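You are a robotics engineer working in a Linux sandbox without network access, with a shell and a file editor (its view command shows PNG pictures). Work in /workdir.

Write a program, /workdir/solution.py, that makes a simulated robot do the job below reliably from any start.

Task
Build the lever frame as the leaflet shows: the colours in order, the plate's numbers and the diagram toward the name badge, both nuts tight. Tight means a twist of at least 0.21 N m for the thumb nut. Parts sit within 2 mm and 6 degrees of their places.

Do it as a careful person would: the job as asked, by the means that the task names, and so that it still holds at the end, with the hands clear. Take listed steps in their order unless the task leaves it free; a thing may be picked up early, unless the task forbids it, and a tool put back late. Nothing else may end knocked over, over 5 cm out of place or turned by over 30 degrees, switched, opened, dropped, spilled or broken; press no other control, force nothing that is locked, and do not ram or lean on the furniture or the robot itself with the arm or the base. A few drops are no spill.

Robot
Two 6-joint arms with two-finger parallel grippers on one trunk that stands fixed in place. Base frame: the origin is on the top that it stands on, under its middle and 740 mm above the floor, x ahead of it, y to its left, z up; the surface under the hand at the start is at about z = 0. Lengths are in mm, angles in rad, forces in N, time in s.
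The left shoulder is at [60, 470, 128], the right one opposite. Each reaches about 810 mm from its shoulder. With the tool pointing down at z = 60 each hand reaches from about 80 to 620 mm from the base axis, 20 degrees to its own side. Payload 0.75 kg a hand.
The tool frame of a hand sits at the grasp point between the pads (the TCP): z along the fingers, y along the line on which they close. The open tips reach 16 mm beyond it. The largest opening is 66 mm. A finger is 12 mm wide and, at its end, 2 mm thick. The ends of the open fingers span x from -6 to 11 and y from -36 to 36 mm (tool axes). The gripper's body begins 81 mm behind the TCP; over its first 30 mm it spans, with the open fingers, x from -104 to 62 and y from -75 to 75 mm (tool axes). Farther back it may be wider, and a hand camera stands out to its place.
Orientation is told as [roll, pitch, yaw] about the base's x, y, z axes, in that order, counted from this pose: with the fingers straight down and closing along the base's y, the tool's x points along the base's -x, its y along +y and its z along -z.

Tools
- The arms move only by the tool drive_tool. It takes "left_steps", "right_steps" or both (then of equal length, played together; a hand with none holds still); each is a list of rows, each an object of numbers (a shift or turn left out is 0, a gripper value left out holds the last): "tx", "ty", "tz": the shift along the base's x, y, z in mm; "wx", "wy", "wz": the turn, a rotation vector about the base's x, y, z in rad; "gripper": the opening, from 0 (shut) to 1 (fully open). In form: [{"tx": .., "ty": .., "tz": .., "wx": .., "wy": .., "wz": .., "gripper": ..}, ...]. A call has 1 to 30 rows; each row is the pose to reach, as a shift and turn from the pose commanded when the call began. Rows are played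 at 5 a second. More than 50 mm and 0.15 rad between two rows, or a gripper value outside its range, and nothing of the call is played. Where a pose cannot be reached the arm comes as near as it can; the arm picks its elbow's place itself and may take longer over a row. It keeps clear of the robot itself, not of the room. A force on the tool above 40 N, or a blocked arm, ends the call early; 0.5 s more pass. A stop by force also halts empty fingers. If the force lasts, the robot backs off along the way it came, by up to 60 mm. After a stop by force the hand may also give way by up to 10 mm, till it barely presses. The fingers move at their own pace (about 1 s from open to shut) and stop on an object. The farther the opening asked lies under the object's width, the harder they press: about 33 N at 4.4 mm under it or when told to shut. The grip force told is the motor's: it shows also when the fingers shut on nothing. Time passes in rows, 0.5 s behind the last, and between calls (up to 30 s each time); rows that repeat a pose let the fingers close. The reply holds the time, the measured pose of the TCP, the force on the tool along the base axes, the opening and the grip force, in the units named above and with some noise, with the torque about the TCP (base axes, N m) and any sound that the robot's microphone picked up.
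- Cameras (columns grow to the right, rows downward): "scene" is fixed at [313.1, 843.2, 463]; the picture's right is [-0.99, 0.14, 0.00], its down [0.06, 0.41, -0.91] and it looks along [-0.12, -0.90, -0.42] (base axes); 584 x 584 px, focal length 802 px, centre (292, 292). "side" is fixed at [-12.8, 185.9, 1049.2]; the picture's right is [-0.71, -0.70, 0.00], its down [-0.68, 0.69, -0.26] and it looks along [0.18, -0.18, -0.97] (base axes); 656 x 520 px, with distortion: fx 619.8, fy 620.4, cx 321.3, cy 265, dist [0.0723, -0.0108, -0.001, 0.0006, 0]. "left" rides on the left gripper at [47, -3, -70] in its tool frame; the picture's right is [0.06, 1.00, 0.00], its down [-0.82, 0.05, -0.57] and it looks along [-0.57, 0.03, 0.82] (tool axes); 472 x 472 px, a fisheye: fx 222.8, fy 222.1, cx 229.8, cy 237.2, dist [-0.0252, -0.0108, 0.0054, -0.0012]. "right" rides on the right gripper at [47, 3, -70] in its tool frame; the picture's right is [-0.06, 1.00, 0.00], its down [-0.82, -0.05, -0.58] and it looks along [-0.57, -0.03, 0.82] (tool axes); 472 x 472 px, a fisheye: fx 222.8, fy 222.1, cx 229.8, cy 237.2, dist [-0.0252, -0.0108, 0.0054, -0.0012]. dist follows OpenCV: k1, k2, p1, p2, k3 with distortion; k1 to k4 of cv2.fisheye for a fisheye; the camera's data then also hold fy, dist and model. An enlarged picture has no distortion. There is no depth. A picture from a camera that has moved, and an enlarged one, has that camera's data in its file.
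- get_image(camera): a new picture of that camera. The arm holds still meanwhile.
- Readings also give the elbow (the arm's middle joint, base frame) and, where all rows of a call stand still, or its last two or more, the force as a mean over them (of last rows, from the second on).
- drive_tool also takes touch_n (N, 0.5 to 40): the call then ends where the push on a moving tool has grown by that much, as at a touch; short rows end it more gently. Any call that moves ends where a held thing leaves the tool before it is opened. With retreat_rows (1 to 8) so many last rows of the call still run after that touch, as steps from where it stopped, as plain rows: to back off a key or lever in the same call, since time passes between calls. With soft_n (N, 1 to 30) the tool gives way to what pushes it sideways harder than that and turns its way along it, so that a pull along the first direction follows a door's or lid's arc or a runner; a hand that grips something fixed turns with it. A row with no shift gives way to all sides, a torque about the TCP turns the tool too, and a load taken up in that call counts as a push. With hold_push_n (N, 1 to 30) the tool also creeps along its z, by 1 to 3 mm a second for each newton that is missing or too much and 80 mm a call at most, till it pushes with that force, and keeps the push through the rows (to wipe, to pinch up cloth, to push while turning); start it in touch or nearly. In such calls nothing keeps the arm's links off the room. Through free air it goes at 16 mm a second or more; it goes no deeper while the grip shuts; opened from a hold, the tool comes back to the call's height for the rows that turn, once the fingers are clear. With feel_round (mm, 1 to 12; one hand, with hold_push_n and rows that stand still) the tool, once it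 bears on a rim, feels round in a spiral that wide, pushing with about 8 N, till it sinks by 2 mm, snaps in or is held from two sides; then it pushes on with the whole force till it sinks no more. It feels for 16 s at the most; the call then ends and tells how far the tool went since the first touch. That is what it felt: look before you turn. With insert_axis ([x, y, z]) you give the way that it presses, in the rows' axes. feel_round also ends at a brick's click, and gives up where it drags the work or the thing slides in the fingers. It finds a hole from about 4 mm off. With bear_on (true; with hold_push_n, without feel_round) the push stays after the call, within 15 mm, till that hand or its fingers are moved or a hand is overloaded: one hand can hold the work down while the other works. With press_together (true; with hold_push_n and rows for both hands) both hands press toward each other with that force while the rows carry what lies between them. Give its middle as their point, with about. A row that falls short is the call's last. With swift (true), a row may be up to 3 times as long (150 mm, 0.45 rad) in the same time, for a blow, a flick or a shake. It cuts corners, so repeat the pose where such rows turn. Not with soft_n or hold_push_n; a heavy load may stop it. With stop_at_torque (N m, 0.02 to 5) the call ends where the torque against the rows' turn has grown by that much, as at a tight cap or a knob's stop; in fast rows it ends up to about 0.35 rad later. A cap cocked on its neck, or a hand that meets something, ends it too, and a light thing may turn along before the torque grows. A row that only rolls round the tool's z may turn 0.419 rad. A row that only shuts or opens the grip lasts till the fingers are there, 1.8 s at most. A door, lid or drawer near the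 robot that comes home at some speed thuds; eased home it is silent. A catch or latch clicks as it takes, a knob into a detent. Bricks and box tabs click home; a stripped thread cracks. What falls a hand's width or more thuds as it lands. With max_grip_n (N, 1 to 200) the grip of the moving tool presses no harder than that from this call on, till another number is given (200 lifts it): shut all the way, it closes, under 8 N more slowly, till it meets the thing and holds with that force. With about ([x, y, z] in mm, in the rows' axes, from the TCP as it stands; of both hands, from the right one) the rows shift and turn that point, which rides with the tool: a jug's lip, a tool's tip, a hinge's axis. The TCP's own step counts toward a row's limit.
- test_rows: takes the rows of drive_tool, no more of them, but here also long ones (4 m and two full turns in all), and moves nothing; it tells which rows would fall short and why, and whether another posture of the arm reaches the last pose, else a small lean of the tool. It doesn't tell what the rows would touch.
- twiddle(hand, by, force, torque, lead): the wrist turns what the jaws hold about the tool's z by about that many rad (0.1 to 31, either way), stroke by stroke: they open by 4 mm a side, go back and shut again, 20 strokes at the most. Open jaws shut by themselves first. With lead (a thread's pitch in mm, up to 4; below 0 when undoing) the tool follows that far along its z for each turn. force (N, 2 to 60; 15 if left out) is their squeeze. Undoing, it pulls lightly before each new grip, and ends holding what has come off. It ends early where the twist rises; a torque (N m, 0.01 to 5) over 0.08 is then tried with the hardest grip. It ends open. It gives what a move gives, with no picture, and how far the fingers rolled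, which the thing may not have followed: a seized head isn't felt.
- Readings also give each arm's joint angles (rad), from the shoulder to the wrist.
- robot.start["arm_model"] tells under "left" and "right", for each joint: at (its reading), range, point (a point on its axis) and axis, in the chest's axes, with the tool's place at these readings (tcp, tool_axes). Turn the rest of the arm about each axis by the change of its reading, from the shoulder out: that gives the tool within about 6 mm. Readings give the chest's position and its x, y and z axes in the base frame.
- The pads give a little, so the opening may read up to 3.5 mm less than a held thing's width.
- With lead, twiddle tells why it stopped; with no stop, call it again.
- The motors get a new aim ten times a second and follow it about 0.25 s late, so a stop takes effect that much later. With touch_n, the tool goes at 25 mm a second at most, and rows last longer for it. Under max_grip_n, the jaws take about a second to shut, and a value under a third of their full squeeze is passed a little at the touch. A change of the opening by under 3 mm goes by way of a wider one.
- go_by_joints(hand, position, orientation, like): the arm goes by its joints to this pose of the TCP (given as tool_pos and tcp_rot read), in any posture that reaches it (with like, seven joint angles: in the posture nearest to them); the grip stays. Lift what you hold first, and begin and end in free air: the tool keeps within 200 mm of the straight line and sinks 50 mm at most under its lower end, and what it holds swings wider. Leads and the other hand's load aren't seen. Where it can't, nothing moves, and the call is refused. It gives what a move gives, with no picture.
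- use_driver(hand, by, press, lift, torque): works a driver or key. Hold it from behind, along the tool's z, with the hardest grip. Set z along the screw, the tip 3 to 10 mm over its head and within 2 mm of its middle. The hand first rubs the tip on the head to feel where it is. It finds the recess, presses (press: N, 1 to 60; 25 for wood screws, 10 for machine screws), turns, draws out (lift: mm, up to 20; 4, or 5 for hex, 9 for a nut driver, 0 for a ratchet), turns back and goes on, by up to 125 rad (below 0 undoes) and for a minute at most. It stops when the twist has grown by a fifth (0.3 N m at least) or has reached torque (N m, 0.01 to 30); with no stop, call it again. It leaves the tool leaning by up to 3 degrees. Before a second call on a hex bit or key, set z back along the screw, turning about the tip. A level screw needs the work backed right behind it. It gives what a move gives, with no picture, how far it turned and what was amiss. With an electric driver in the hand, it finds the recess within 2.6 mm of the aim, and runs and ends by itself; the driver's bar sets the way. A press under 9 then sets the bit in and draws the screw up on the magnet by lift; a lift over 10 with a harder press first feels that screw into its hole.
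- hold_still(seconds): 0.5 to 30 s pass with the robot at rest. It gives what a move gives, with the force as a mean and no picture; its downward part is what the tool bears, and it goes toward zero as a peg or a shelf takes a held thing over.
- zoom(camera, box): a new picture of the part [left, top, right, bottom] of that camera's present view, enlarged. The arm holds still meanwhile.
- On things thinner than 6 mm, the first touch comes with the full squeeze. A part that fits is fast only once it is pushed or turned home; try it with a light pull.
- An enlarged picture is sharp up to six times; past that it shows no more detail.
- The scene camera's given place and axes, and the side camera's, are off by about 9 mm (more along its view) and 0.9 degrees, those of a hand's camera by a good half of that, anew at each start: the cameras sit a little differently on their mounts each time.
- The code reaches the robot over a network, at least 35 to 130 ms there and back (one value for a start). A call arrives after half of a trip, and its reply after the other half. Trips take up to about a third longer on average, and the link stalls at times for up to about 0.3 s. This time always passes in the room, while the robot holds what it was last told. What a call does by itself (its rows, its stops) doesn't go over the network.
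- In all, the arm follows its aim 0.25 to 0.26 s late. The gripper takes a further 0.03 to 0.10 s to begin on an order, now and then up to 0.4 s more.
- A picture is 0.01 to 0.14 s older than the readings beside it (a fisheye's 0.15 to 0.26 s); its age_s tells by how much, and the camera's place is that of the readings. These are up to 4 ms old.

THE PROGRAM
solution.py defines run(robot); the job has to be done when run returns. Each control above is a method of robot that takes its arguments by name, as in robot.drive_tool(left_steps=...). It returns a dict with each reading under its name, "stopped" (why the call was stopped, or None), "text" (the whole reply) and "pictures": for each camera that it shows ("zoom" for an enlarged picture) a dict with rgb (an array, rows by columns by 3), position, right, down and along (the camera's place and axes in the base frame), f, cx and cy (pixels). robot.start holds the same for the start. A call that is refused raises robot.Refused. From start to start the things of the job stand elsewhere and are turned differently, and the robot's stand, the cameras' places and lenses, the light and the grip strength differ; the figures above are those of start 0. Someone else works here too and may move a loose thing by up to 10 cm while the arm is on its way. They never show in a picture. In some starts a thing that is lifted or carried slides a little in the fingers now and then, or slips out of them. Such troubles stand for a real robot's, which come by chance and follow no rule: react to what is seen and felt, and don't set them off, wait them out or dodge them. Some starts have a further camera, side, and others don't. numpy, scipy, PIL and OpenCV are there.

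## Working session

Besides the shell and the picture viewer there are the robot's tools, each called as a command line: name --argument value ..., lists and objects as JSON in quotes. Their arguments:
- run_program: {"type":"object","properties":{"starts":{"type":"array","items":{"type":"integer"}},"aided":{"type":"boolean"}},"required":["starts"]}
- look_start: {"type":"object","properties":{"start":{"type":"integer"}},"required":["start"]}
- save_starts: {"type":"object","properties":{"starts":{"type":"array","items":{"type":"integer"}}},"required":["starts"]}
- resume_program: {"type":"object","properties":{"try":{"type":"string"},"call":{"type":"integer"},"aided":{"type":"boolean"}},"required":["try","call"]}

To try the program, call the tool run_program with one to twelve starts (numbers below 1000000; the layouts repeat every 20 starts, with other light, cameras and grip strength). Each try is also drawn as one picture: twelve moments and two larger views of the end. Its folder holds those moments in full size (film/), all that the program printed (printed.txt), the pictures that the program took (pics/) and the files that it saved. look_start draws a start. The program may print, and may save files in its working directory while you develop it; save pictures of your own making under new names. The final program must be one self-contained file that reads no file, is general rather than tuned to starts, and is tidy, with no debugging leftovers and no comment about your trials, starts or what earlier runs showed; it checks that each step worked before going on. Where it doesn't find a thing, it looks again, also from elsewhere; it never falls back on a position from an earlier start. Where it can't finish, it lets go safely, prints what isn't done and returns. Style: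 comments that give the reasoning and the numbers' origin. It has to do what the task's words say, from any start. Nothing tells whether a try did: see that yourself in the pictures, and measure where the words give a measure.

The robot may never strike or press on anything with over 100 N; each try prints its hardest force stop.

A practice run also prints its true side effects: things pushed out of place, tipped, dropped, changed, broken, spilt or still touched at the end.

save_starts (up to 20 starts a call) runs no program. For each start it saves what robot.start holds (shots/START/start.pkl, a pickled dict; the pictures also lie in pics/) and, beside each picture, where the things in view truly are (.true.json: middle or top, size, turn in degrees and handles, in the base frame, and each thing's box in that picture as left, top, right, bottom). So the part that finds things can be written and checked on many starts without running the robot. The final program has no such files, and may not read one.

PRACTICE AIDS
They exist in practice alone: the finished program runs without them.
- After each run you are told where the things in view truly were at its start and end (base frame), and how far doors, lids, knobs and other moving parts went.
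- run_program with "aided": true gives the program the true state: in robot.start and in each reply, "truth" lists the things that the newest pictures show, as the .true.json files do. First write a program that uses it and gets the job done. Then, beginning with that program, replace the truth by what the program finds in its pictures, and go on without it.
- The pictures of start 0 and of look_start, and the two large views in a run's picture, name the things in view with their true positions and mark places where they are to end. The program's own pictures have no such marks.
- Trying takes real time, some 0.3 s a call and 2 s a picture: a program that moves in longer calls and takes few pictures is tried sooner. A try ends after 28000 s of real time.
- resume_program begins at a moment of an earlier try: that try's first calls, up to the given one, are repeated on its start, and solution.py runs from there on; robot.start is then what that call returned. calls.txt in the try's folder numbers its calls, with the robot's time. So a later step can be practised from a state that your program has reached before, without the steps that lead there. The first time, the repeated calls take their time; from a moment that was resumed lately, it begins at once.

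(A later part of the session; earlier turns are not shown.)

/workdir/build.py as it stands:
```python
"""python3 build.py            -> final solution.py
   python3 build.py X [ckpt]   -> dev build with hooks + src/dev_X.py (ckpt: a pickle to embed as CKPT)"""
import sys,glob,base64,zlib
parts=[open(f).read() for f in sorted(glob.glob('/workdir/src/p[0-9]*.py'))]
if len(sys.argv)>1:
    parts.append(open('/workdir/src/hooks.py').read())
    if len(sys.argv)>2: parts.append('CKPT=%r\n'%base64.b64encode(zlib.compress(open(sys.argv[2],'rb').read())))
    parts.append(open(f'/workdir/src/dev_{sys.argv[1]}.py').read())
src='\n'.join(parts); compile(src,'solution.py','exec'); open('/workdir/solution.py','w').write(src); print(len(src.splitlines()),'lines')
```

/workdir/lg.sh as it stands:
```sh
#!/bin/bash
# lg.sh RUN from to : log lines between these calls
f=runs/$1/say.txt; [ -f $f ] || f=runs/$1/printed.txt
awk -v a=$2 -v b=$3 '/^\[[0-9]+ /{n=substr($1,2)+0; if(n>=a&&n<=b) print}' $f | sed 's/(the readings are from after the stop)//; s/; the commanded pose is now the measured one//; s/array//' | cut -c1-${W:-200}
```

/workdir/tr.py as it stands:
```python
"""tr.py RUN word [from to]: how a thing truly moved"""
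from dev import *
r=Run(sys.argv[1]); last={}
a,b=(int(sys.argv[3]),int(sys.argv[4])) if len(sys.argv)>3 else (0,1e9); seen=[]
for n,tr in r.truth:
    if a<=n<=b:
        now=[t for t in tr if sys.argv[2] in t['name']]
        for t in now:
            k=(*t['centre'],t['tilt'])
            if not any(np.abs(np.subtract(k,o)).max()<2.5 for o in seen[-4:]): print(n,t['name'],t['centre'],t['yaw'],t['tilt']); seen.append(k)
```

```bash
cd /workdir && W=150 ./lg.sh 033_start12 211 229; python3 tr.py 033_start12 black 205 229; echo; W=150 ./lg.sh 033_start20 201 226; python3 tr.py 033_start20 white 200 229; echo; W=150 ./lg.sh 033_start21 585 606
```

```text
[211 270s] DROP black lever [237. 333. 39. -1. 1. -92.]
[212 271s] checkpoint trouble211
[212 271s] TROUBLE fake slip ('thought', ([246., 330., 39., 0., 0., -90.]), 'true', [([238.0, 330.0, 67.0], -88.0, 0)], 'base', [([292.0, 59.0, 36.0],
[218 284s]  wide 0.26 0.46
[218 284s] sight black lever 0.46 [ 4.7 35.2 4.8 18.7 -1.9 -1. ] 5.7
[219 284s]  wide 0.32 0.53
[219 284s] sight black lever 0.53 [ -8.2 -16. 0.8 -5.5 4.6 4.2] 5.7
[220 284s]  base 0.84 526 [-0. 0.2 -0.2 0.1 0.1 0.1]
[228 295s] checkpoint trouble227
[228 295s] TROUBLE the left arm: stopped in row 2 (left hand): the force on the tool passed its limit at 40 N  ('thought', ([269., 28., 42., -2., -6.,
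205 black signal lever [237.0, 330.0, 67.0] -90.0 0
209 black signal lever [237.0, 332.0, 80.0] -90.0 0
214 black signal lever [238.0, 328.0, 137.0] -88.0 0
216 black signal lever [270.0, 29.0, 92.0] -73.0 3
217 black signal lever [269.0, 34.0, 91.0] -72.0 6
221 black signal lever [280.0, 36.0, 93.0] -67.0 14
226 black signal lever [277.0, 36.0, 92.0] -70.0 13
228 black signal lever [269.0, 31.0, 91.0] -70.0 8

[201 295s] DROP white lever [246. 251. 41. -3. -0. -64.]
[202 296s] checkpoint trouble201
[202 296s] TROUBLE fake slip ('thought', ([249., 259., 39., 0., 0., -68.]), 'true', [([245.0, 257.0, 67.0], -68.0, 0), ([246.0, 256.0, 68.0], -68.0, 0
[208 308s]  wide 0.36 0.46
[208 308s] sight white lever 0.46 [ -0.3 -11.9 14.4 -4.2 -0.2 0.3] 6.0
[209 308s]  wide 0.41 0.53
[209 308s] sight white lever 0.53 [ -0.8 -13.2 14.2 -6. 0.9 0.1] 6.0
[210 308s]  base 0.74 339 [ 0.3 -0.2 -0.2 -0. -0. -0.1]
[220 324s]  wide 0.44 0.65
[220 324s] sight white lever 0.65 [ 2.7 0.2 -9.8 -0.1 -2. -0.2] 6.2
[221 324s]  base 0.7 250 [-0.2 0.1 -0.4 -0.1 0. 0.1]
[221 324s] SEAT white lever [ 1. -1.2 -15.3 -0.3 -1.8 -0.1]
[225 328s]  base 0.77 377 [ 0.2 0.1 0.4 0.1 0. -0.1]
[225 328s] CONFIRM white lever 0.42 [ 0.2 0.4 -10.2 -0.6 -0. -0.1] -9.9
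[226 330s] checkpoint trouble225
[226 330s] TROUBLE the white lever is not seen in its place ('thought', ([257., -42., 3., -2., -1., -85.]), 'true', [([227.0, -42.0, 33.0], -84.0, 79)
200 white signal lever [245.0, 257.0, 67.0] -68.0 0
204 white signal lever [247.0, 256.0, 137.0] -68.0 0
206 white signal lever [231.0, -58.0, 88.0] -84.0 22
207 white signal lever [229.0, -48.0, 82.0] -83.0 25
211 white signal lever [241.0, -45.0, 78.0] -79.0 40
213 white signal lever [205.0, -48.0, 58.0] -83.0 45
214 white signal lever [210.0, -46.0, 58.0] -82.0 45
215 white signal lever [217.0, -46.0, 62.0] -82.0 45
218 white signal lever [220.0, -45.0, 65.0] -82.0 45
219 white signal lever [213.0, -46.0, 52.0] -81.0 56
222 white signal lever [227.0, -42.0, 33.0] -84.0 79

[587 830s] sight plate 0.82 [ 0. -0. 0. -0.1 -0. 0. ] 49.6
[587 830s] SLIDE [ 1.5 -1.3 86.2 -0.3 -0.6 -0. ] 87.7
[589 831s] sight plate 0.8 [-0. 0.1 0. -0.1 -0. -0. ] 49.6
[590 831s]  base 0.92 153 [ 0.1 0.1 0.5 -0. -0.1 -0. ]
[592 834s] over [ 0.2 0.3 74.2 0.1 0. -0.1]
[594 836s] sight plate 0.75 [ 0.2 -0.1 -3.2 0.1 -3.3 -0. ] 49.6
[594 836s] PAST 72.0 0 [ 0.1 -0.9 60.5 -0.2 -3.3 -0. ] -3.6
[596 839s] sight plate 0.86 [ 0.2 0.2 -1. -0.2 -1.1 -0.1] 49.6
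[596 839s] PAST 57.5 0 [ 0.8 -0.2 55.1 -0.1 -0.9 -0.2] -0.3
[598 843s] sight plate 0.83 [-0.2 0. -1.1 -0.1 -0.9 -0. ] 49.6
[598 843s] PAST 57.5 1.5 [-0.3 -0.2 55.5 -0.1 -0.6 0.1] -0.7
[600 849s] sight plate 0.82 [-0.4 -0.2 -1. -0.1 -0.6 0.2] 49.6
[600 849s] PAST 57.5 2.5 [-0.7 0.4 55.9 0.4 -0. 0.4] -1.4
[603 858s] sight plate 0.81 [ 0.6 -0. -1. -0.2 -1.5 -0.1] 49.6
[603 858s] PAST 57.5 3.5 [ 0. 0.3 55.8 -0.1 -1.3 -0.1] 1.3
[605 861s] checkpoint trouble604
[605 861s] TROUBLE the plate catches on a stud ('thought', ([275., 49., 56., -1., -1., -77.]), 'true', [([279.0, 51.0, 55.0], -77.0, 0)], 'base', [([2
```

```bash
cd /workdir && python3 build.py d
```

```text
2377 lines
```

run_program --starts '[24,25,26,27,28,29,30,31,32,33,34,35]' --aided true

```text
start 24: the program ran to its end; ended at 1087 s after 782 calls; force stops 0; side effects: none; picture: runs/034_start24/film.png
truly, at the start (base frame, mm): lever frame base middle [271.0, 30.0, 36.0], turned -86.0 degrees; yellow signal lever middle [304.0, 323.0, 67.0], turned -75.0 degrees; red signal lever middle [206.0, 355.0, 67.0], turned -75.0 degrees; blue signal lever middle [318.0, 269.0, 67.0], turned -75.0 degrees; black signal lever middle [221.0, 301.0, 67.0], turned -75.0 degrees; brown signal lever middle [289.0, 377.0, 67.0], turned -75.0 degrees; white signal lever middle [235.0, 247.0, 67.0], turned -75.0 degrees; slotted plate middle [285.0, -285.0, 21.0], turned -90.0 degrees; spacer pillar middle [205.0, -170.0, 23.0], turned -90.0 degrees; spacer pillar middle [205.0, -220.0, 23.0], turned -90.0 degrees; track diagram middle [375.0, -285.0, 60.0], turned -90.0 degrees; thumb nut middle [208.0, -325.0, 13.0], turned 90.0 degrees; thumb nut middle [208.0, -390.0, 13.0], turned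 90.0 degrees; lever frame leaflet middle [500.0, 50.0, 133.0], turned -90.0 degrees; fittings board middle [290.0, -285.0, 10.0], turned -90.0 degrees; lever board middle [262.0, 312.0, 7.0], turned -75.0 degrees
truly, at the end (base frame, mm): lever frame base middle [270.0, 30.0, 36.0], turned -86.0 degrees; yellow signal lever middle [247.0, 104.0, 79.0], turned -86.0 degrees; red signal lever middle [249.0, 74.0, 79.0], turned -86.0 degrees; blue signal lever middle [251.0, 44.0, 79.0], turned -86.0 degrees; black signal lever middle [253.0, 14.0, 79.0], turned -86.0 degrees; brown signal lever middle [256.0, -16.0, 79.0], turned -86.0 degrees; white signal lever middle [258.0, -46.0, 79.0], turned -86.0 degrees; slotted plate middle [253.0, 29.0, 55.0], turned -86.0 degrees; spacer pillar middle [244.0, 150.0, 35.0], turned -174.0 degrees; spacer pillar middle [262.0, -93.0, 35.0], turned 43.0 degrees; track diagram middle [314.0, 33.0, 72.0], turned -86.0 degrees; thumb nut middle [244.0, 151.0, 72.0], turned -18.0 degrees; thumb nut middle [261.0, -93.0, 72.0], turned 161.0 degrees; fittings board middle [290.0, -285.0, 10.0], turned -90.0 degrees; lever board middle [262.0, 313.0, 7.0], turned -75.0 degrees; lever frame leaflet middle [500.0, 50.0, 133.0], turned -90.0 degrees
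recovered the red lever dropped 77 s, call 135
recovered the black lever dropped 77 s, call 209
recovered the white lever dropped 82 s, call 294
recovered the right pillar dropped 128 s, call 465
recovered the plate dropped 119 s, call 561
recovered the left nut dropped 107 s, call 633
recovered the right nut dropped 170 s, call 748
calls 782 time 1087.4 real 2148

start 25: the program ran to its end; ended at 1581 s after 1028 calls; force stops 0; side effects: none; picture: runs/034_start25/film.png
truly, at the start (base frame, mm): lever frame base middle [293.0, 49.0, 36.0], turned -97.0 degrees; yellow signal lever middle [307.0, 328.0, 67.0], turned -84.0 degrees; red signal lever middle [216.0, 375.0, 67.0], turned -84.0 degrees; blue signal lever middle [313.0, 272.0, 67.0], turned -84.0 degrees; black signal lever middle [221.0, 320.0, 67.0], turned -84.0 degrees; brown signal lever middle [302.0, 384.0, 67.0], turned -84.0 degrees; white signal lever middle [227.0, 264.0, 67.0], turned -84.0 degrees; slotted plate middle [287.0, -285.0, 21.0], turned -89.0 degrees; spacer pillar middle [205.0, -172.0, 23.0], turned -89.0 degrees; spacer pillar middle [206.0, -222.0, 23.0], turned -89.0 degrees; track diagram middle [377.0, -284.0, 60.0], turned -89.0 degrees; thumb nut middle [211.0, -327.0, 13.0], turned 91.0 degrees; thumb nut middle [212.0, -392.0, 13.0], turned 91.0 degrees; lever frame leaflet middle [496.0, 54.0, 133.0], turned -89.0 degrees; fittings board middle [292.0, -285.0, 10.0], turned -89.0 degrees; lever board middle [264.0, 324.0, 7.0], turned -84.0 degrees
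truly, at the end (base frame, mm): lever frame base middle [293.0, 49.0, 36.0], turned -97.0 degrees; yellow signal lever middle [283.0, 125.0, 79.0], turned -97.0 degrees; red signal lever middle [280.0, 95.0, 79.0], turned -97.0 degrees; blue signal lever middle [276.0, 66.0, 79.0], turned -97.0 degrees; black signal lever middle [273.0, 36.0, 79.0], turned -97.0 degrees; brown signal lever middle [269.0, 6.0, 79.0], turned -97.0 degrees; white signal lever middle [266.0, -24.0, 79.0], turned -97.0 degrees; slotted plate middle [274.0, 50.0, 55.0], turned -97.0 degrees; spacer pillar middle [290.0, 172.0, 35.0], turned 96.0 degrees; spacer pillar middle [259.0, -71.0, 35.0], turned -18.0 degrees; track diagram middle [312.0, 52.0, 79.0], turned -97.0 degrees; thumb nut middle [289.0, 172.0, 72.0], turned -47.0 degrees; thumb nut middle [260.0, -70.0, 72.0], turned 106.0 degrees; lever frame leaflet middle [496.0, 54.0, 133.0], turned -89.0 degrees; fittings board middle [292.0, -285.0, 10.0], turned -89.0 degrees; lever board middle [264.0, 324.0, 7.0], turned -84.0 degrees
recovered the yellow lever dropped 180 s, call 164
recovered the white lever dropped 133 s, call 358
recovered the plate dropped 221 s, call 629
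recovered the left nut dropped 111 s, call 698
recovered the right nut dropped 267 s, call 865
Traceback (most recent call last):
  File "solution.py", line 2352, in play
    _play(self, aims, grip, squeeze)
    ~~~~~^^^^^^^^^^^^^^^^^^^^^^^^^^^
  File "solution.py", line 895, in play
    reply = self.robot.drive_tool(**{self.side + "_steps": rows}, **options)
  File "solution.py", line 2223, in call
    if time.time() - T0[0] > CAP[0]: raise RuntimeError('real-time cap')
                                     ^^^^^^^^^^^^^^^^^^^^^^^^^^^^^^^^^^^
RuntimeError: real-time cap
calls 1028 time 1572.9 real 3001

start 26: the program ran to its end; ended at 1632 s after 1004 calls; force stops 0; side effects: lev diagram is still touched; picture: runs/034_start26/film.png
truly, at the start (base frame, mm): lever frame base middle [261.0, 29.0, 36.0], turned -91.0 degrees; yellow signal lever middle [310.0, 324.0, 67.0], turned -88.0 degrees; red signal lever middle [222.0, 377.0, 67.0], turned -88.0 degrees; blue signal lever middle [312.0, 268.0, 67.0], turned -88.0 degrees; black signal lever middle [224.0, 321.0, 67.0], turned -88.0 degrees; brown signal lever middle [308.0, 380.0, 67.0], turned -88.0 degrees; white signal lever middle [226.0, 265.0, 67.0], turned -88.0 degrees; slotted plate middle [285.0, -285.0, 21.0], turned -90.0 degrees; spacer pillar middle [205.0, -170.0, 23.0], turned -90.0 degrees; spacer pillar middle [205.0, -220.0, 23.0], turned -90.0 degrees; track diagram middle [375.0, -285.0, 60.0], turned -90.0 degrees; thumb nut middle [208.0, -325.0, 13.0], turned 90.0 degrees; thumb nut middle [208.0, -390.0, 13.0], turned 90.0 degrees; lever frame leaflet middle [500.0, 50.0, 133.0], turned -90.0 degrees; fittings board middle [290.0, -285.0, 10.0],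 turned -90.0 degrees; lever board middle [267.0, 322.0, 7.0], turned -88.0 degrees
truly, at the end (base frame, mm): lever frame base middle [261.0, 29.0, 36.0], turned -91.0 degrees; yellow signal lever middle [245.0, 105.0, 79.0], turned -91.0 degrees; red signal lever middle [101.0, 366.0, 22.0], turned -76.0 degrees; blue signal lever middle [244.0, 44.0, 79.0], turned -91.0 degrees; black signal lever middle [243.0, 14.0, 79.0], turned -91.0 degrees; brown signal lever middle [243.0, -15.0, 79.0], turned -91.0 degrees; white signal lever middle [242.0, -46.0, 79.0], turned -91.0 degrees; slotted plate middle [285.0, -285.0, 21.0], turned -90.0 degrees; spacer pillar middle [245.0, 152.0, 35.0], turned 139.0 degrees; spacer pillar middle [241.0, -92.0, 35.0], turned 21.0 degrees; track diagram middle [309.0, 33.0, 115.0], turned -91.0 degrees; thumb nut middle [208.0, -325.0, 13.0], turned 90.0 degrees; thumb nut middle [208.0, -390.0, 13.0], turned 90.0 degrees; lever frame leaflet middle [500.0, 50.0, 133.0], turned -90.0 degrees; lever board middle [267.0, 322.0, 7.0], turned -88.0 degrees; fittings board middle [290.0, -285.0, 10.0], turned -90.0 degrees
FAILED the red lever dropped 1017 s, call 684
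recovered the brown lever dropped 225 s, call 850
recovered the right pillar dropped 110 s, call 993
Traceback (most recent call last):
  File "solution.py", line 2352, in play
    _play(self, aims, grip, squeeze)
    ~~~~~^^^^^^^^^^^^^^^^^^^^^^^^^^^
  File "solution.py", line 895, in play
    reply = self.robot.drive_tool(**{self.side + "_steps": rows}, **options)
  File "solution.py", line 2223, in call
    if time.time() - T0[0] > CAP[0]: raise RuntimeError('real-time cap')
                                     ^^^^^^^^^^^^^^^^^^^^^^^^^^^^^^^^^^^
RuntimeError: real-time cap
calls 1004 time 1632.0 real 3000

start 27: the program ran to its end; ended at 1648 s after 1042 calls; force stops 0; side effects: none; picture: runs/034_start27/film.png
truly, at the start (base frame, mm): lever frame base middle [285.0, 51.0, 36.0], turned -76.0 degrees; yellow signal lever middle [323.0, 330.0, 67.0], turned -90.0 degrees; red signal lever middle [237.0, 386.0, 67.0], turned -90.0 degrees; blue signal lever middle [323.0, 274.0, 67.0], turned -90.0 degrees; black signal lever middle [237.0, 330.0, 67.0], turned -90.0 degrees; brown signal lever middle [323.0, 386.0, 67.0], turned -90.0 degrees; white signal lever middle [237.0, 274.0, 67.0], turned -90.0 degrees; slotted plate middle [288.0, -291.0, 21.0], turned -89.0 degrees; spacer pillar middle [206.0, -177.0, 23.0], turned -89.0 degrees; spacer pillar middle [207.0, -227.0, 23.0], turned -89.0 degrees; track diagram middle [378.0, -290.0, 60.0], turned -89.0 degrees; thumb nut middle [212.0, -332.0, 13.0], turned 91.0 degrees; thumb nut middle [212.0, -397.0, 13.0], turned 91.0 degrees; lever frame leaflet middle [498.0, 47.0, 133.0], turned -89.0 degrees; fittings board middle [293.0, -291.0, 10.0], turned -89.0 degrees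; lever board middle [280.0, 330.0, 7.0], turned -90.0 degrees
truly, at the end (base frame, mm): lever frame base middle [285.0, 50.0, 36.0], turned -76.0 degrees; yellow signal lever middle [249.0, 118.0, 79.0], turned -76.0 degrees; red signal lever middle [257.0, 89.0, 79.0], turned -76.0 degrees; blue signal lever middle [264.0, 60.0, 79.0], turned -76.0 degrees; black signal lever middle [272.0, 31.0, 79.0], turned -76.0 degrees; brown signal lever middle [279.0, 2.0, 79.0], turned -76.0 degrees; white signal lever middle [286.0, -27.0, 79.0], turned -76.0 degrees; slotted plate middle [268.0, 45.0, 55.0], turned -76.0 degrees; spacer pillar middle [238.0, 164.0, 35.0], turned -164.0 degrees; spacer pillar middle [298.0, -73.0, 35.0], turned -10.0 degrees; track diagram middle [303.0, 59.0, 79.0], turned -76.0 degrees; thumb nut middle [238.0, 164.0, 72.0], turned 81.0 degrees; thumb nut middle [298.0, -73.0, 72.0], turned -143.0 degrees; lever frame leaflet middle [499.0, 47.0, 133.0], turned -89.0 degrees; fittings board middle [293.0, -291.0, 10.0], turned -89.0 degrees; lever board middle [280.0, 330.0, 7.0], turned -90.0 degrees
recovered the red lever dropped 83 s, call 133
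recovered the black lever dropped 80 s, call 210
recovered the brown lever dropped 125 s, call 287
recovered the plate dropped 144 s, call 488
recovered the left nut dropped 85 s, call 543
recovered the right nut dropped 186 s, call 661
Traceback (most recent call last):
  File "solution.py", line 2251, in look
    v = _look(self, points)
  File "solution.py", line 988, in look
    picture = self.robot.zoom(camera=self.side, box=box)["pictures"]["zoom"]
              ~~~~~~~~~~~~~~~^^^^^^^^^^^^^^^^^^^^^^^^^^^
  File "solution.py", line 2223, in call
    if time.time() - T0[0] > CAP[0]: raise RuntimeError('real-time cap')
                                     ^^^^^^^^^^^^^^^^^^^^^^^^^^^^^^^^^^^
RuntimeError: real-time cap
calls 1042 time 1648.0 real 3001

start 28: the program ran to its end; ended at 1480 s after 919 calls; force stops 0; side effects: none; picture: runs/034_start28/film.png
truly, at the start (base frame, mm): lever frame base middle [288.0, 46.0, 36.0], turned -99.0 degrees; yellow signal lever middle [308.0, 335.0, 67.0], turned -88.0 degrees; red signal lever middle [220.0, 388.0, 67.0], turned -88.0 degrees; blue signal lever middle [309.0, 279.0, 67.0], turned -88.0 degrees; black signal lever middle [222.0, 332.0, 67.0], turned -88.0 degrees; brown signal lever middle [306.0, 391.0, 67.0], turned -88.0 degrees; white signal lever middle [223.0, 276.0, 67.0], turned -88.0 degrees; slotted plate middle [282.0, -278.0, 21.0], turned -91.0 degrees; spacer pillar middle [205.0, -161.0, 23.0], turned -91.0 degrees; spacer pillar middle [204.0, -211.0, 23.0], turned -91.0 degrees; track diagram middle [372.0, -281.0, 60.0], turned -91.0 degrees; thumb nut middle [204.0, -317.0, 13.0], turned 89.0 degrees; thumb nut middle [203.0, -382.0, 13.0], turned 89.0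 degrees; lever frame leaflet middle [506.0, 52.0, 133.0], turned -91.0 degrees; fittings board middle [287.0, -279.0, 10.0], turned -91.0 degrees; lever board middle [265.0, 333.0, 7.0], turned -88.0 degrees
truly, at the end (base frame, mm): lever frame base middle [288.0, 46.0, 36.0], turned -99.0 degrees; yellow signal lever middle [283.0, 123.0, 79.0], turned -99.0 degrees; red signal lever middle [278.0, 94.0, 79.0], turned -99.0 degrees; blue signal lever middle [273.0, 64.0, 79.0], turned -99.0 degrees; black signal lever middle [268.0, 34.0, 79.0], turned -99.0 degrees; brown signal lever middle [264.0, 5.0, 79.0], turned -99.0 degrees; white signal lever middle [259.0, -25.0, 79.0], turned -99.0 degrees; slotted plate middle [270.0, 50.0, 55.0], turned -99.0 degrees; spacer pillar middle [291.0, 170.0, 35.0], turned 18.0 degrees; spacer pillar middle [251.0, -71.0, 35.0], turned 3.0 degrees; track diagram middle [357.0, 16.0, 28.0], turned -94.0 degrees; thumb nut middle [290.0, 170.0, 72.0], turned -166.0 degrees; thumb nut middle [251.0, -71.0, 72.0], turned 149.0 degrees; fittings board middle [287.0, -278.0, 10.0], turned -92.0 degrees; lever board middle [265.0, 333.0, 7.0], turned -88.0 degrees; lever frame leaflet middle [506.0, 52.0, 133.0], turned -91.0 degrees
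recovered the brown lever dropped 117 s, call 227
FAILED the diagram dropped 867 s, call 914
calls 919 time 1480.3 real 2852

start 29: the program ran to its end; ended at 987 s after 636 calls; force stops 2, the hardest at 51 N; side effects: none; picture: runs/034_start29/film.png
truly, at the start (base frame, mm): lever frame base middle [287.0, 40.0, 36.0], turned -96.0 degrees; yellow signal lever middle [305.0, 335.0, 67.0], turned -89.0 degrees; red signal lever middle [217.0, 389.0, 67.0], turned -89.0 degrees; blue signal lever middle [306.0, 279.0, 67.0], turned -89.0 degrees; black signal lever middle [219.0, 333.0, 67.0], turned -89.0 degrees; brown signal lever middle [303.0, 391.0, 67.0], turned -89.0 degrees; white signal lever middle [220.0, 277.0, 67.0], turned -89.0 degrees; slotted plate middle [293.0, -285.0, 21.0], turned -87.0 degrees; spacer pillar middle [208.0, -174.0, 23.0], turned -87.0 degrees; spacer pillar middle [210.0, -224.0, 23.0], turned -87.0 degrees; track diagram middle [383.0, -281.0, 60.0], turned -87.0 degrees; thumb nut middle [217.0, -328.0, 13.0], turned 93.0 degrees; thumb nut middle [220.0, -393.0, 13.0], turned 93.0 degrees; lever frame leaflet middle [493.0, 59.0, 133.0], turned -87.0 degrees; fittings board middle [298.0, -285.0, 10.0], turned -87.0 degrees; lever board middle [262.0, 334.0, 7.0], turned -89.0 degrees
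truly, at the end (base frame, mm): lever frame base middle [286.0, 40.0, 36.0], turned -96.0 degrees; yellow signal lever middle [276.0, 116.0, 79.0], turned -96.0 degrees; red signal lever middle [273.0, 86.0, 79.0], turned -96.0 degrees; blue signal lever middle [270.0, 56.0, 79.0], turned -96.0 degrees; black signal lever middle [267.0, 27.0, 79.0], turned -95.0 degrees; brown signal lever middle [264.0, -3.0, 79.0], turned -96.0 degrees; white signal lever middle [261.0, -33.0, 79.0], turned -95.0 degrees; slotted plate middle [268.0, 43.0, 55.0], turned -95.0 degrees; spacer pillar middle [280.0, 163.0, 35.0], turned -158.0 degrees; spacer pillar middle [257.0, -80.0, 35.0], turned 17.0 degrees; track diagram middle [330.0, 35.0, 72.0], turned -95.0 degrees; thumb nut middle [280.0, 163.0, 72.0], turned 108.0 degrees; thumb nut middle [257.0, -80.0, 72.0], turned -162.0 degrees; fittings board middle [297.0, -285.0, 10.0], turned -87.0 degrees; lever board middle [262.0, 334.0, 7.0], turned -89.0 degrees; lever frame leaflet middle [493.0, 59.0, 133.0], turned -87.0 degrees
recovered the plate dropped 200 s, call 387
recovered the left nut dropped 287 s, call 547
recovered the diagram dropped 85 s, call 630
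calls 636 time 987.2 real 1953

start 30: the program ran to its end; ended at 797 s after 592 calls; force stops 0; side effects: none; picture: runs/034_start30/film.png
truly, at the start (base frame, mm): lever frame base middle [276.0, 55.0, 36.0], turned -92.0 degrees; yellow signal lever middle [308.0, 321.0, 67.0], turned -97.0 degrees; red signal lever middle [230.0, 387.0, 67.0], turned -97.0 degrees; blue signal lever middle [301.0, 265.0, 67.0], turned -97.0 degrees; black signal lever middle [223.0, 332.0, 67.0], turned -97.0 degrees; brown signal lever middle [315.0, 376.0, 67.0], turned -97.0 degrees; white signal lever middle [216.0, 276.0, 67.0], turned -97.0 degrees; slotted plate middle [286.0, -278.0, 21.0], turned -91.0 degrees; spacer pillar middle [208.0, -162.0, 23.0], turned -91.0 degrees; spacer pillar middle [207.0, -212.0, 23.0], turned -91.0 degrees; track diagram middle [376.0, -280.0, 60.0], turned -91.0 degrees; thumb nut middle [209.0, -317.0, 13.0], turned 89.0 degrees; thumb nut middle [208.0, -382.0, 13.0], turned 89.0 degrees; lever frame leaflet middle [506.0, 54.0, 133.0], turned -91.0 degrees; fittings board middle [291.0, -278.0, 10.0], turned -91.0 degrees; lever board middle [266.0, 326.0, 7.0], turned -97.0 degrees
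truly, at the end (base frame, mm): lever frame base middle [276.0, 55.0, 36.0], turned -92.0 degrees; yellow signal lever middle [261.0, 131.0, 79.0], turned -92.0 degrees; red signal lever middle [260.0, 101.0, 79.0], turned -92.0 degrees; blue signal lever middle [259.0, 71.0, 79.0], turned -92.0 degrees; black signal lever middle [257.0, 41.0, 79.0], turned -92.0 degrees; brown signal lever middle [257.0, 11.0, 79.0], turned -92.0 degrees; white signal lever middle [255.0, -19.0, 79.0], turned -92.0 degrees; slotted plate middle [200.0, 73.0, 14.0], turned -94.0 degrees; spacer pillar middle [263.0, 178.0, 35.0], turned 122.0 degrees; spacer pillar middle [254.0, -66.0, 35.0], turned -3.0 degrees; track diagram middle [320.0, 54.0, 72.0], turned -92.0 degrees; thumb nut middle [209.0, -317.0, 13.0], turned 89.0 degrees; thumb nut middle [208.0, -382.0, 13.0], turned 89.0 degrees; lever board middle [265.0, 326.0, 7.0], turned -97.0 degrees; fittings board middle [291.0, -278.0, 10.0], turned -91.0 degrees; lever frame leaflet middle [506.0, 54.0, 133.0], turned -91.0 degrees
FAILED the plate dropped 264 s, call 498
recovered the diagram dropped 127 s, call 586
calls 592 time 797.0 real 1813

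start 31: the program ran to its end; ended at 797 s after 587 calls; force stops 7, the hardest at 47 N; side effects: none; picture: runs/034_start31/film.png
truly, at the start (base frame, mm): lever frame base middle [300.0, 46.0, 36.0], turned -89.0 degrees; yellow signal lever middle [323.0, 330.0, 67.0], turned -90.0 degrees; red signal lever middle [237.0, 386.0, 67.0], turned -90.0 degrees; blue signal lever middle [323.0, 274.0, 67.0], turned -90.0 degrees; black signal lever middle [237.0, 330.0, 67.0], turned -90.0 degrees; brown signal lever middle [323.0, 386.0, 67.0], turned -90.0 degrees; white signal lever middle [237.0, 274.0, 67.0], turned -90.0 degrees; slotted plate middle [289.0, -284.0, 21.0], turned -91.0 degrees; spacer pillar middle [210.0, -168.0, 23.0], turned -91.0 degrees; spacer pillar middle [209.0, -218.0, 23.0], turned -91.0 degrees; track diagram middle [379.0, -285.0, 60.0], turned -91.0 degrees; thumb nut middle [211.0, -323.0, 13.0], turned 89.0 degrees; thumb nut middle [211.0, -388.0, 13.0], turned 89.0 degrees; lever frame leaflet middle [507.0, 49.0, 133.0], turned -91.0 degrees; fittings board middle [294.0, -284.0, 10.0], turned -91.0 degrees; lever board middle [280.0, 330.0, 7.0], turned -90.0 degrees
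truly, at the end (base frame, mm): lever frame base middle [301.0, 47.0, 36.0], turned -89.0 degrees; yellow signal lever middle [280.0, 122.0, 79.0], turned -88.0 degrees; red signal lever middle [281.0, 92.0, 79.0], turned -89.0 degrees; blue signal lever middle [282.0, 62.0, 79.0], turned -89.0 degrees; black signal lever middle [283.0, 32.0, 79.0], turned -88.0 degrees; brown signal lever middle [284.0, 2.0, 79.0], turned -88.0 degrees; white signal lever middle [284.0, -28.0, 79.0], turned -88.0 degrees; slotted plate middle [289.0, -284.0, 21.0], turned -91.0 degrees; spacer pillar middle [280.0, 169.0, 35.0], turned 132.0 degrees; spacer pillar middle [245.0, -122.0, 8.0], turned -91.0 degrees; track diagram middle [344.0, 48.0, 72.0], turned -88.0 degrees; thumb nut middle [211.0, -323.0, 13.0], turned 89.0 degrees; thumb nut middle [211.0, -388.0, 13.0], turned 89.0 degrees; lever board middle [280.0, 330.0, 7.0], turned -90.0 degrees; fittings board middle [294.0, -284.0, 10.0], turned -91.0 degrees; lever frame leaflet middle [507.0, 49.0, 133.0], turned -90.0 degrees
recovered the left pillar dropped 138 s, call 289
FAILED the right pillar dropped 266 s, call 495
recovered the diagram dropped 116 s, call 581
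calls 587 time 796.5 real 1646

start 32: the program ran to its end; ended at 1580 s after 1039 calls; force stops 2, the hardest at 40 N; side effects: lev diagram is still touched; picture: runs/034_start32/film.png
truly, at the start (base frame, mm): lever frame base middle [292.0, 59.0, 36.0], turned -76.0 degrees; yellow signal lever middle [323.0, 330.0, 67.0], turned -90.0 degrees; red signal lever middle [237.0, 386.0, 67.0], turned -90.0 degrees; blue signal lever middle [323.0, 274.0, 67.0], turned -90.0 degrees; black signal lever middle [237.0, 330.0, 67.0], turned -90.0 degrees; brown signal lever middle [323.0, 386.0, 67.0], turned -90.0 degrees; white signal lever middle [237.0, 274.0, 67.0], turned -90.0 degrees; slotted plate middle [282.0, -286.0, 21.0], turned -93.0 degrees; spacer pillar middle [209.0, -167.0, 23.0], turned -93.0 degrees; spacer pillar middle [206.0, -217.0, 23.0], turned -93.0 degrees; track diagram middle [372.0, -291.0, 60.0], turned -93.0 degrees; thumb nut middle [203.0, -322.0, 13.0], turned 87.0 degrees; thumb nut middle [199.0, -387.0, 13.0], turned 87.0 degrees; lever frame leaflet middle [516.0, 36.0, 133.0], turned -93.0 degrees; lever board middle [280.0, 330.0, 7.0], turned -90.0 degrees; fittings board middle [287.0, -287.0, 10.0], turned -93.0 degrees
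truly, at the end (base frame, mm): lever frame base middle [292.0, 59.0, 36.0], turned -76.0 degrees; yellow signal lever middle [256.0, 127.0, 79.0], turned -76.0 degrees; red signal lever middle [263.0, 98.0, 79.0], turned -76.0 degrees; blue signal lever middle [271.0, 69.0, 79.0], turned -76.0 degrees; black signal lever middle [278.0, 40.0, 79.0], turned -76.0 degrees; brown signal lever middle [285.0, 10.0, 79.0], turned -76.0 degrees; white signal lever middle [293.0, -19.0, 79.0], turned -76.0 degrees; slotted plate middle [221.0, 19.0, 13.0], turned -76.0 degrees; spacer pillar middle [244.0, 173.0, 35.0], turned 138.0 degrees; spacer pillar middle [304.0, -64.0, 35.0], turned -8.0 degrees; track diagram middle [105.0, -248.0, 57.0], turned 180.0 degrees; thumb nut middle [204.0, -321.0, 13.0], turned 87.0 degrees; thumb nut middle [200.0, -386.0, 13.0], turned 87.0 degrees; lever board middle [280.0, 330.0, 7.0], turned -90.0 degrees; fittings board middle [289.0, -286.0, 10.0], turned -93.0 degrees; lever frame leaflet middle [518.0, 36.0, 133.0], turned -93.0 degrees
recovered the yellow lever dropped 169 s, call 158
Traceback (most recent call last):
  File "solution.py", line 2352, in play
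    _play(self, aims, grip, squeeze)
    ~~~~~^^^^^^^^^^^^^^^^^^^^^^^^^^^
  File "solution.py", line 895, in play
    reply = self.robot.drive_tool(**{self.side + "_steps": rows}, **options)
  File "solution.py", line 2223, in call
    if time.time() - T0[0] > CAP[0]: raise RuntimeError('real-time cap')
                                     ^^^^^^^^^^^^^^^^^^^^^^^^^^^^^^^^^^^
RuntimeError: real-time cap
calls 1039 time 1580.4 real 3002

start 33: the program ran to its end; ended at 872 s after 593 calls; force stops 0; side effects: none; picture: runs/034_start33/film.png
truly, at the start (base frame, mm): lever frame base middle [287.0, 35.0, 36.0], turned -91.0 degrees; yellow signal lever middle [313.0, 336.0, 67.0], turned -86.0 degrees; red signal lever middle [224.0, 386.0, 67.0], turned -86.0 degrees; blue signal lever middle [317.0, 281.0, 67.0], turned -86.0 degrees; black signal lever middle [228.0, 330.0, 67.0], turned -86.0 degrees; brown signal lever middle [309.0, 392.0, 67.0], turned -86.0 degrees; white signal lever middle [231.0, 275.0, 67.0], turned -86.0 degrees; slotted plate middle [283.0, -287.0, 21.0], turned -90.0 degrees; spacer pillar middle [204.0, -171.0, 23.0], turned -90.0 degrees; spacer pillar middle [203.0, -221.0, 23.0], turned -90.0 degrees; track diagram middle [373.0, -287.0, 60.0], turned -90.0 degrees; thumb nut middle [205.0, -326.0, 13.0], turned 90.0 degrees; thumb nut middle [205.0, -391.0, 13.0], turned 90.0 degrees; fittings board middle [288.0, -287.0, 10.0], turned -90.0 degrees; lever frame leaflet middle [500.0, 47.0, 133.0], turned -90.0 degrees; lever board middle [270.0, 333.0, 7.0], turned -86.0 degrees
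truly, at the end (base frame, mm): lever frame base middle [287.0, 35.0, 36.0], turned -91.0 degrees; yellow signal lever middle [271.0, 111.0, 79.0], turned -91.0 degrees; red signal lever middle [270.0, 81.0, 79.0], turned -91.0 degrees; blue signal lever middle [270.0, 51.0, 79.0], turned -91.0 degrees; black signal lever middle [269.0, 21.0, 79.0], turned -91.0 degrees; brown signal lever middle [268.0, -9.0, 79.0], turned -92.0 degrees; white signal lever middle [267.0, -39.0, 79.0], turned -91.0 degrees; slotted plate middle [270.0, 36.0, 55.0], turned -91.0 degrees; spacer pillar middle [273.0, 157.0, 35.0], turned 111.0 degrees; spacer pillar middle [266.0, -86.0, 35.0], turned 21.0 degrees; track diagram middle [331.0, 34.0, 72.0], turned -91.0 degrees; thumb nut middle [272.0, 158.0, 72.0], turned -136.0 degrees; thumb nut middle [266.0, -86.0, 72.0], turned -159.0 degrees; fittings board middle [288.0, -287.0, 10.0], turned -90.0 degrees; lever board middle [270.0, 335.0, 7.0], turned -86.0 degrees; lever frame leaflet middle [501.0, 47.0, 133.0], turned -90.0 degrees
recovered the red lever dropped 114 s, call 156
recovered the plate dropped 247 s, call 454
recovered the left nut dropped 109 s, call 529
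calls 593 time 872.2 real 1816

start 34: the program ran to its end; ended at 1626 s after 1011 calls; force stops 0; side effects: lev pillar0 is still touched; picture: runs/034_start34/film.png
truly, at the start (base frame, mm): lever frame base middle [286.0, 59.0, 36.0], turned -82.0 degrees; yellow signal lever middle [306.0, 343.0, 67.0], turned -80.0 degrees; red signal lever middle [212.0, 384.0, 67.0], turned -80.0 degrees; blue signal lever middle [316.0, 288.0, 67.0], turned -80.0 degrees; black signal lever middle [222.0, 329.0, 67.0], turned -80.0 degrees; brown signal lever middle [297.0, 399.0, 67.0], turned -80.0 degrees; white signal lever middle [231.0, 274.0, 67.0], turned -80.0 degrees; slotted plate middle [275.0, -291.0, 21.0], turned -90.0 degrees; spacer pillar middle [196.0, -176.0, 23.0], turned -90.0 degrees; spacer pillar middle [196.0, -226.0, 23.0], turned -90.0 degrees; track diagram middle [365.0, -291.0, 60.0], turned -90.0 degrees; thumb nut middle [198.0, -331.0, 13.0], turned 90.0 degrees; thumb nut middle [198.0, -396.0, 13.0], turned 90.0 degrees; lever frame leaflet middle [491.0, 44.0, 133.0], turned -90.0 degrees; lever board middle [264.0, 336.0, 7.0], turned -80.0 degrees; fittings board middle [280.0, -291.0, 10.0], turned -90.0 degrees
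truly, at the end (base frame, mm): lever frame base middle [286.0, 59.0, 36.0], turned -82.0 degrees; yellow signal lever middle [257.0, 131.0, 79.0], turned -82.0 degrees; red signal lever middle [262.0, 101.0, 79.0], turned -82.0 degrees; blue signal lever middle [266.0, 71.0, 79.0], turned -82.0 degrees; black signal lever middle [270.0, 42.0, 79.0], turned -82.0 degrees; brown signal lever middle [274.0, 12.0, 79.0], turned -82.0 degrees; white signal lever middle [278.0, -18.0, 79.0], turned -82.0 degrees; slotted plate middle [275.0, -291.0, 21.0], turned -90.0 degrees; spacer pillar middle [107.0, 81.0, 136.0], turned -81.0 degrees; spacer pillar middle [195.0, -226.0, 23.0], turned -90.0 degrees; track diagram middle [365.0, -291.0, 60.0], turned -90.0 degrees; thumb nut middle [198.0, -331.0, 13.0], turned 90.0 degrees; thumb nut middle [198.0, -396.0, 13.0], turned 90.0 degrees; lever board middle [264.0, 336.0, 7.0], turned -80.0 degrees; lever frame leaflet middle [491.0, 44.0, 133.0], turned -90.0 degrees; green t-shirt middle [265.0, 694.0, 34.0], its own corners (two of the hem, then the upper outer ends) [[243.0, 664.0, 1.0], [253.0, 722.0, 1.0], [233.0, 789.0, 1.0], [308.0, 644.0, 1.0]], the middle of its top edge [269.0, 729.0, 60.0], 18% lying open
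recovered the red lever dropped 80 s, call 138
recovered the black lever dropped 115 s, call 237
recovered the white lever dropped 1106 s, call 909
Traceback (most recent call last):
  File "solution.py", line 2352, in play
    _play(self, aims, grip, squeeze)
    ~~~~~^^^^^^^^^^^^^^^^^^^^^^^^^^^
  File "solution.py", line 895, in play
    reply = self.robot.drive_tool(**{self.side + "_steps": rows}, **options)
  File "solution.py", line 2223, in call
    if time.time() - T0[0] > CAP[0]: raise RuntimeError('real-time cap')
                                     ^^^^^^^^^^^^^^^^^^^^^^^^^^^^^^^^^^^
RuntimeError: real-time cap
calls 1011 time 1625.9 real 3019

start 35: the program ran to its end; ended at 1554 s after 1058 calls; force stops 0; side effects: none; picture: runs/034_start35/film.png
truly, at the start (base frame, mm): lever frame base middle [261.0, 46.0, 36.0], turned -99.0 degrees; yellow signal lever middle [323.0, 330.0, 67.0], turned -90.0 degrees; red signal lever middle [237.0, 386.0, 67.0], turned -90.0 degrees; blue signal lever middle [323.0, 274.0, 67.0], turned -90.0 degrees; black signal lever middle [237.0, 330.0, 67.0], turned -90.0 degrees; brown signal lever middle [323.0, 386.0, 67.0], turned -90.0 degrees; white signal lever middle [237.0, 274.0, 67.0], turned -90.0 degrees; slotted plate middle [285.0, -285.0, 21.0], turned -90.0 degrees; spacer pillar middle [205.0, -170.0, 23.0], turned -90.0 degrees; spacer pillar middle [205.0, -220.0, 23.0], turned -90.0 degrees; track diagram middle [375.0, -285.0, 60.0], turned -90.0 degrees; thumb nut middle [208.0, -325.0, 13.0], turned 90.0 degrees; thumb nut middle [208.0, -390.0, 13.0], turned 90.0 degrees; fittings board middle [290.0, -285.0, 10.0], turned -90.0 degrees; lever frame leaflet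 middle [500.0, 50.0, 133.0], turned -90.0 degrees; lever board middle [280.0, 330.0, 7.0], turned -90.0 degrees
truly, at the end (base frame, mm): lever frame base middle [261.0, 46.0, 36.0], turned -99.0 degrees; yellow signal lever middle [255.0, 122.0, 79.0], turned -99.0 degrees; red signal lever middle [250.0, 93.0, 79.0], turned -99.0 degrees; blue signal lever middle [246.0, 63.0, 79.0], turned -99.0 degrees; black signal lever middle [241.0, 34.0, 79.0], turned -99.0 degrees; brown signal lever middle [236.0, 4.0, 79.0], turned -99.0 degrees; white signal lever middle [232.0, -26.0, 79.0], turned -99.0 degrees; slotted plate middle [244.0, 49.0, 55.0], turned -99.0 degrees; spacer pillar middle [262.0, 169.0, 35.0], turned 168.0 degrees; spacer pillar middle [225.0, -72.0, 35.0], turned -137.0 degrees; track diagram middle [299.0, -181.0, 21.0], turned -93.0 degrees; thumb nut middle [262.0, 169.0, 72.0], turned -32.0 degrees; thumb nut middle [225.0, -72.0, 72.0], turned 148.0 degrees; lever board middle [281.0, 330.0, 7.0], turned -90.0 degrees; fittings board middle [290.0, -285.0, 10.0], turned -90.0 degrees; lever frame leaflet middle [500.0, 50.0, 133.0], turned -90.0 degrees
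recovered the yellow lever dropped 79 s, call 112
recovered the red lever dropped 77 s, call 171
recovered the blue lever dropped 106 s, call 239
recovered the black lever dropped 79 s, call 296
recovered the brown lever dropped 308 s, call 489
recovered the white lever dropped 64 s, call 537
recovered the left pillar dropped 204 s, call 680
recovered the right pillar dropped 134 s, call 774
recovered the plate dropped 199 s, call 896
Traceback (most recent call last):
  File "solution.py", line 2251, in look
    v = _look(self, points)
  File "solution.py", line 988, in look
    picture = self.robot.zoom(camera=self.side, box=box)["pictures"]["zoom"]
              ~~~~~~~~~~~~~~~^^^^^^^^^^^^^^^^^^^^^^^^^^^
  File "solution.py", line 2223, in call
    if time.time() - T0[0] > CAP[0]: raise RuntimeError('real-time cap')
                                     ^^^^^^^^^^^^^^^^^^^^^^^^^^^^^^^^^^^
RuntimeError: real-time cap
calls 1058 time 1543.6 real 3003
```

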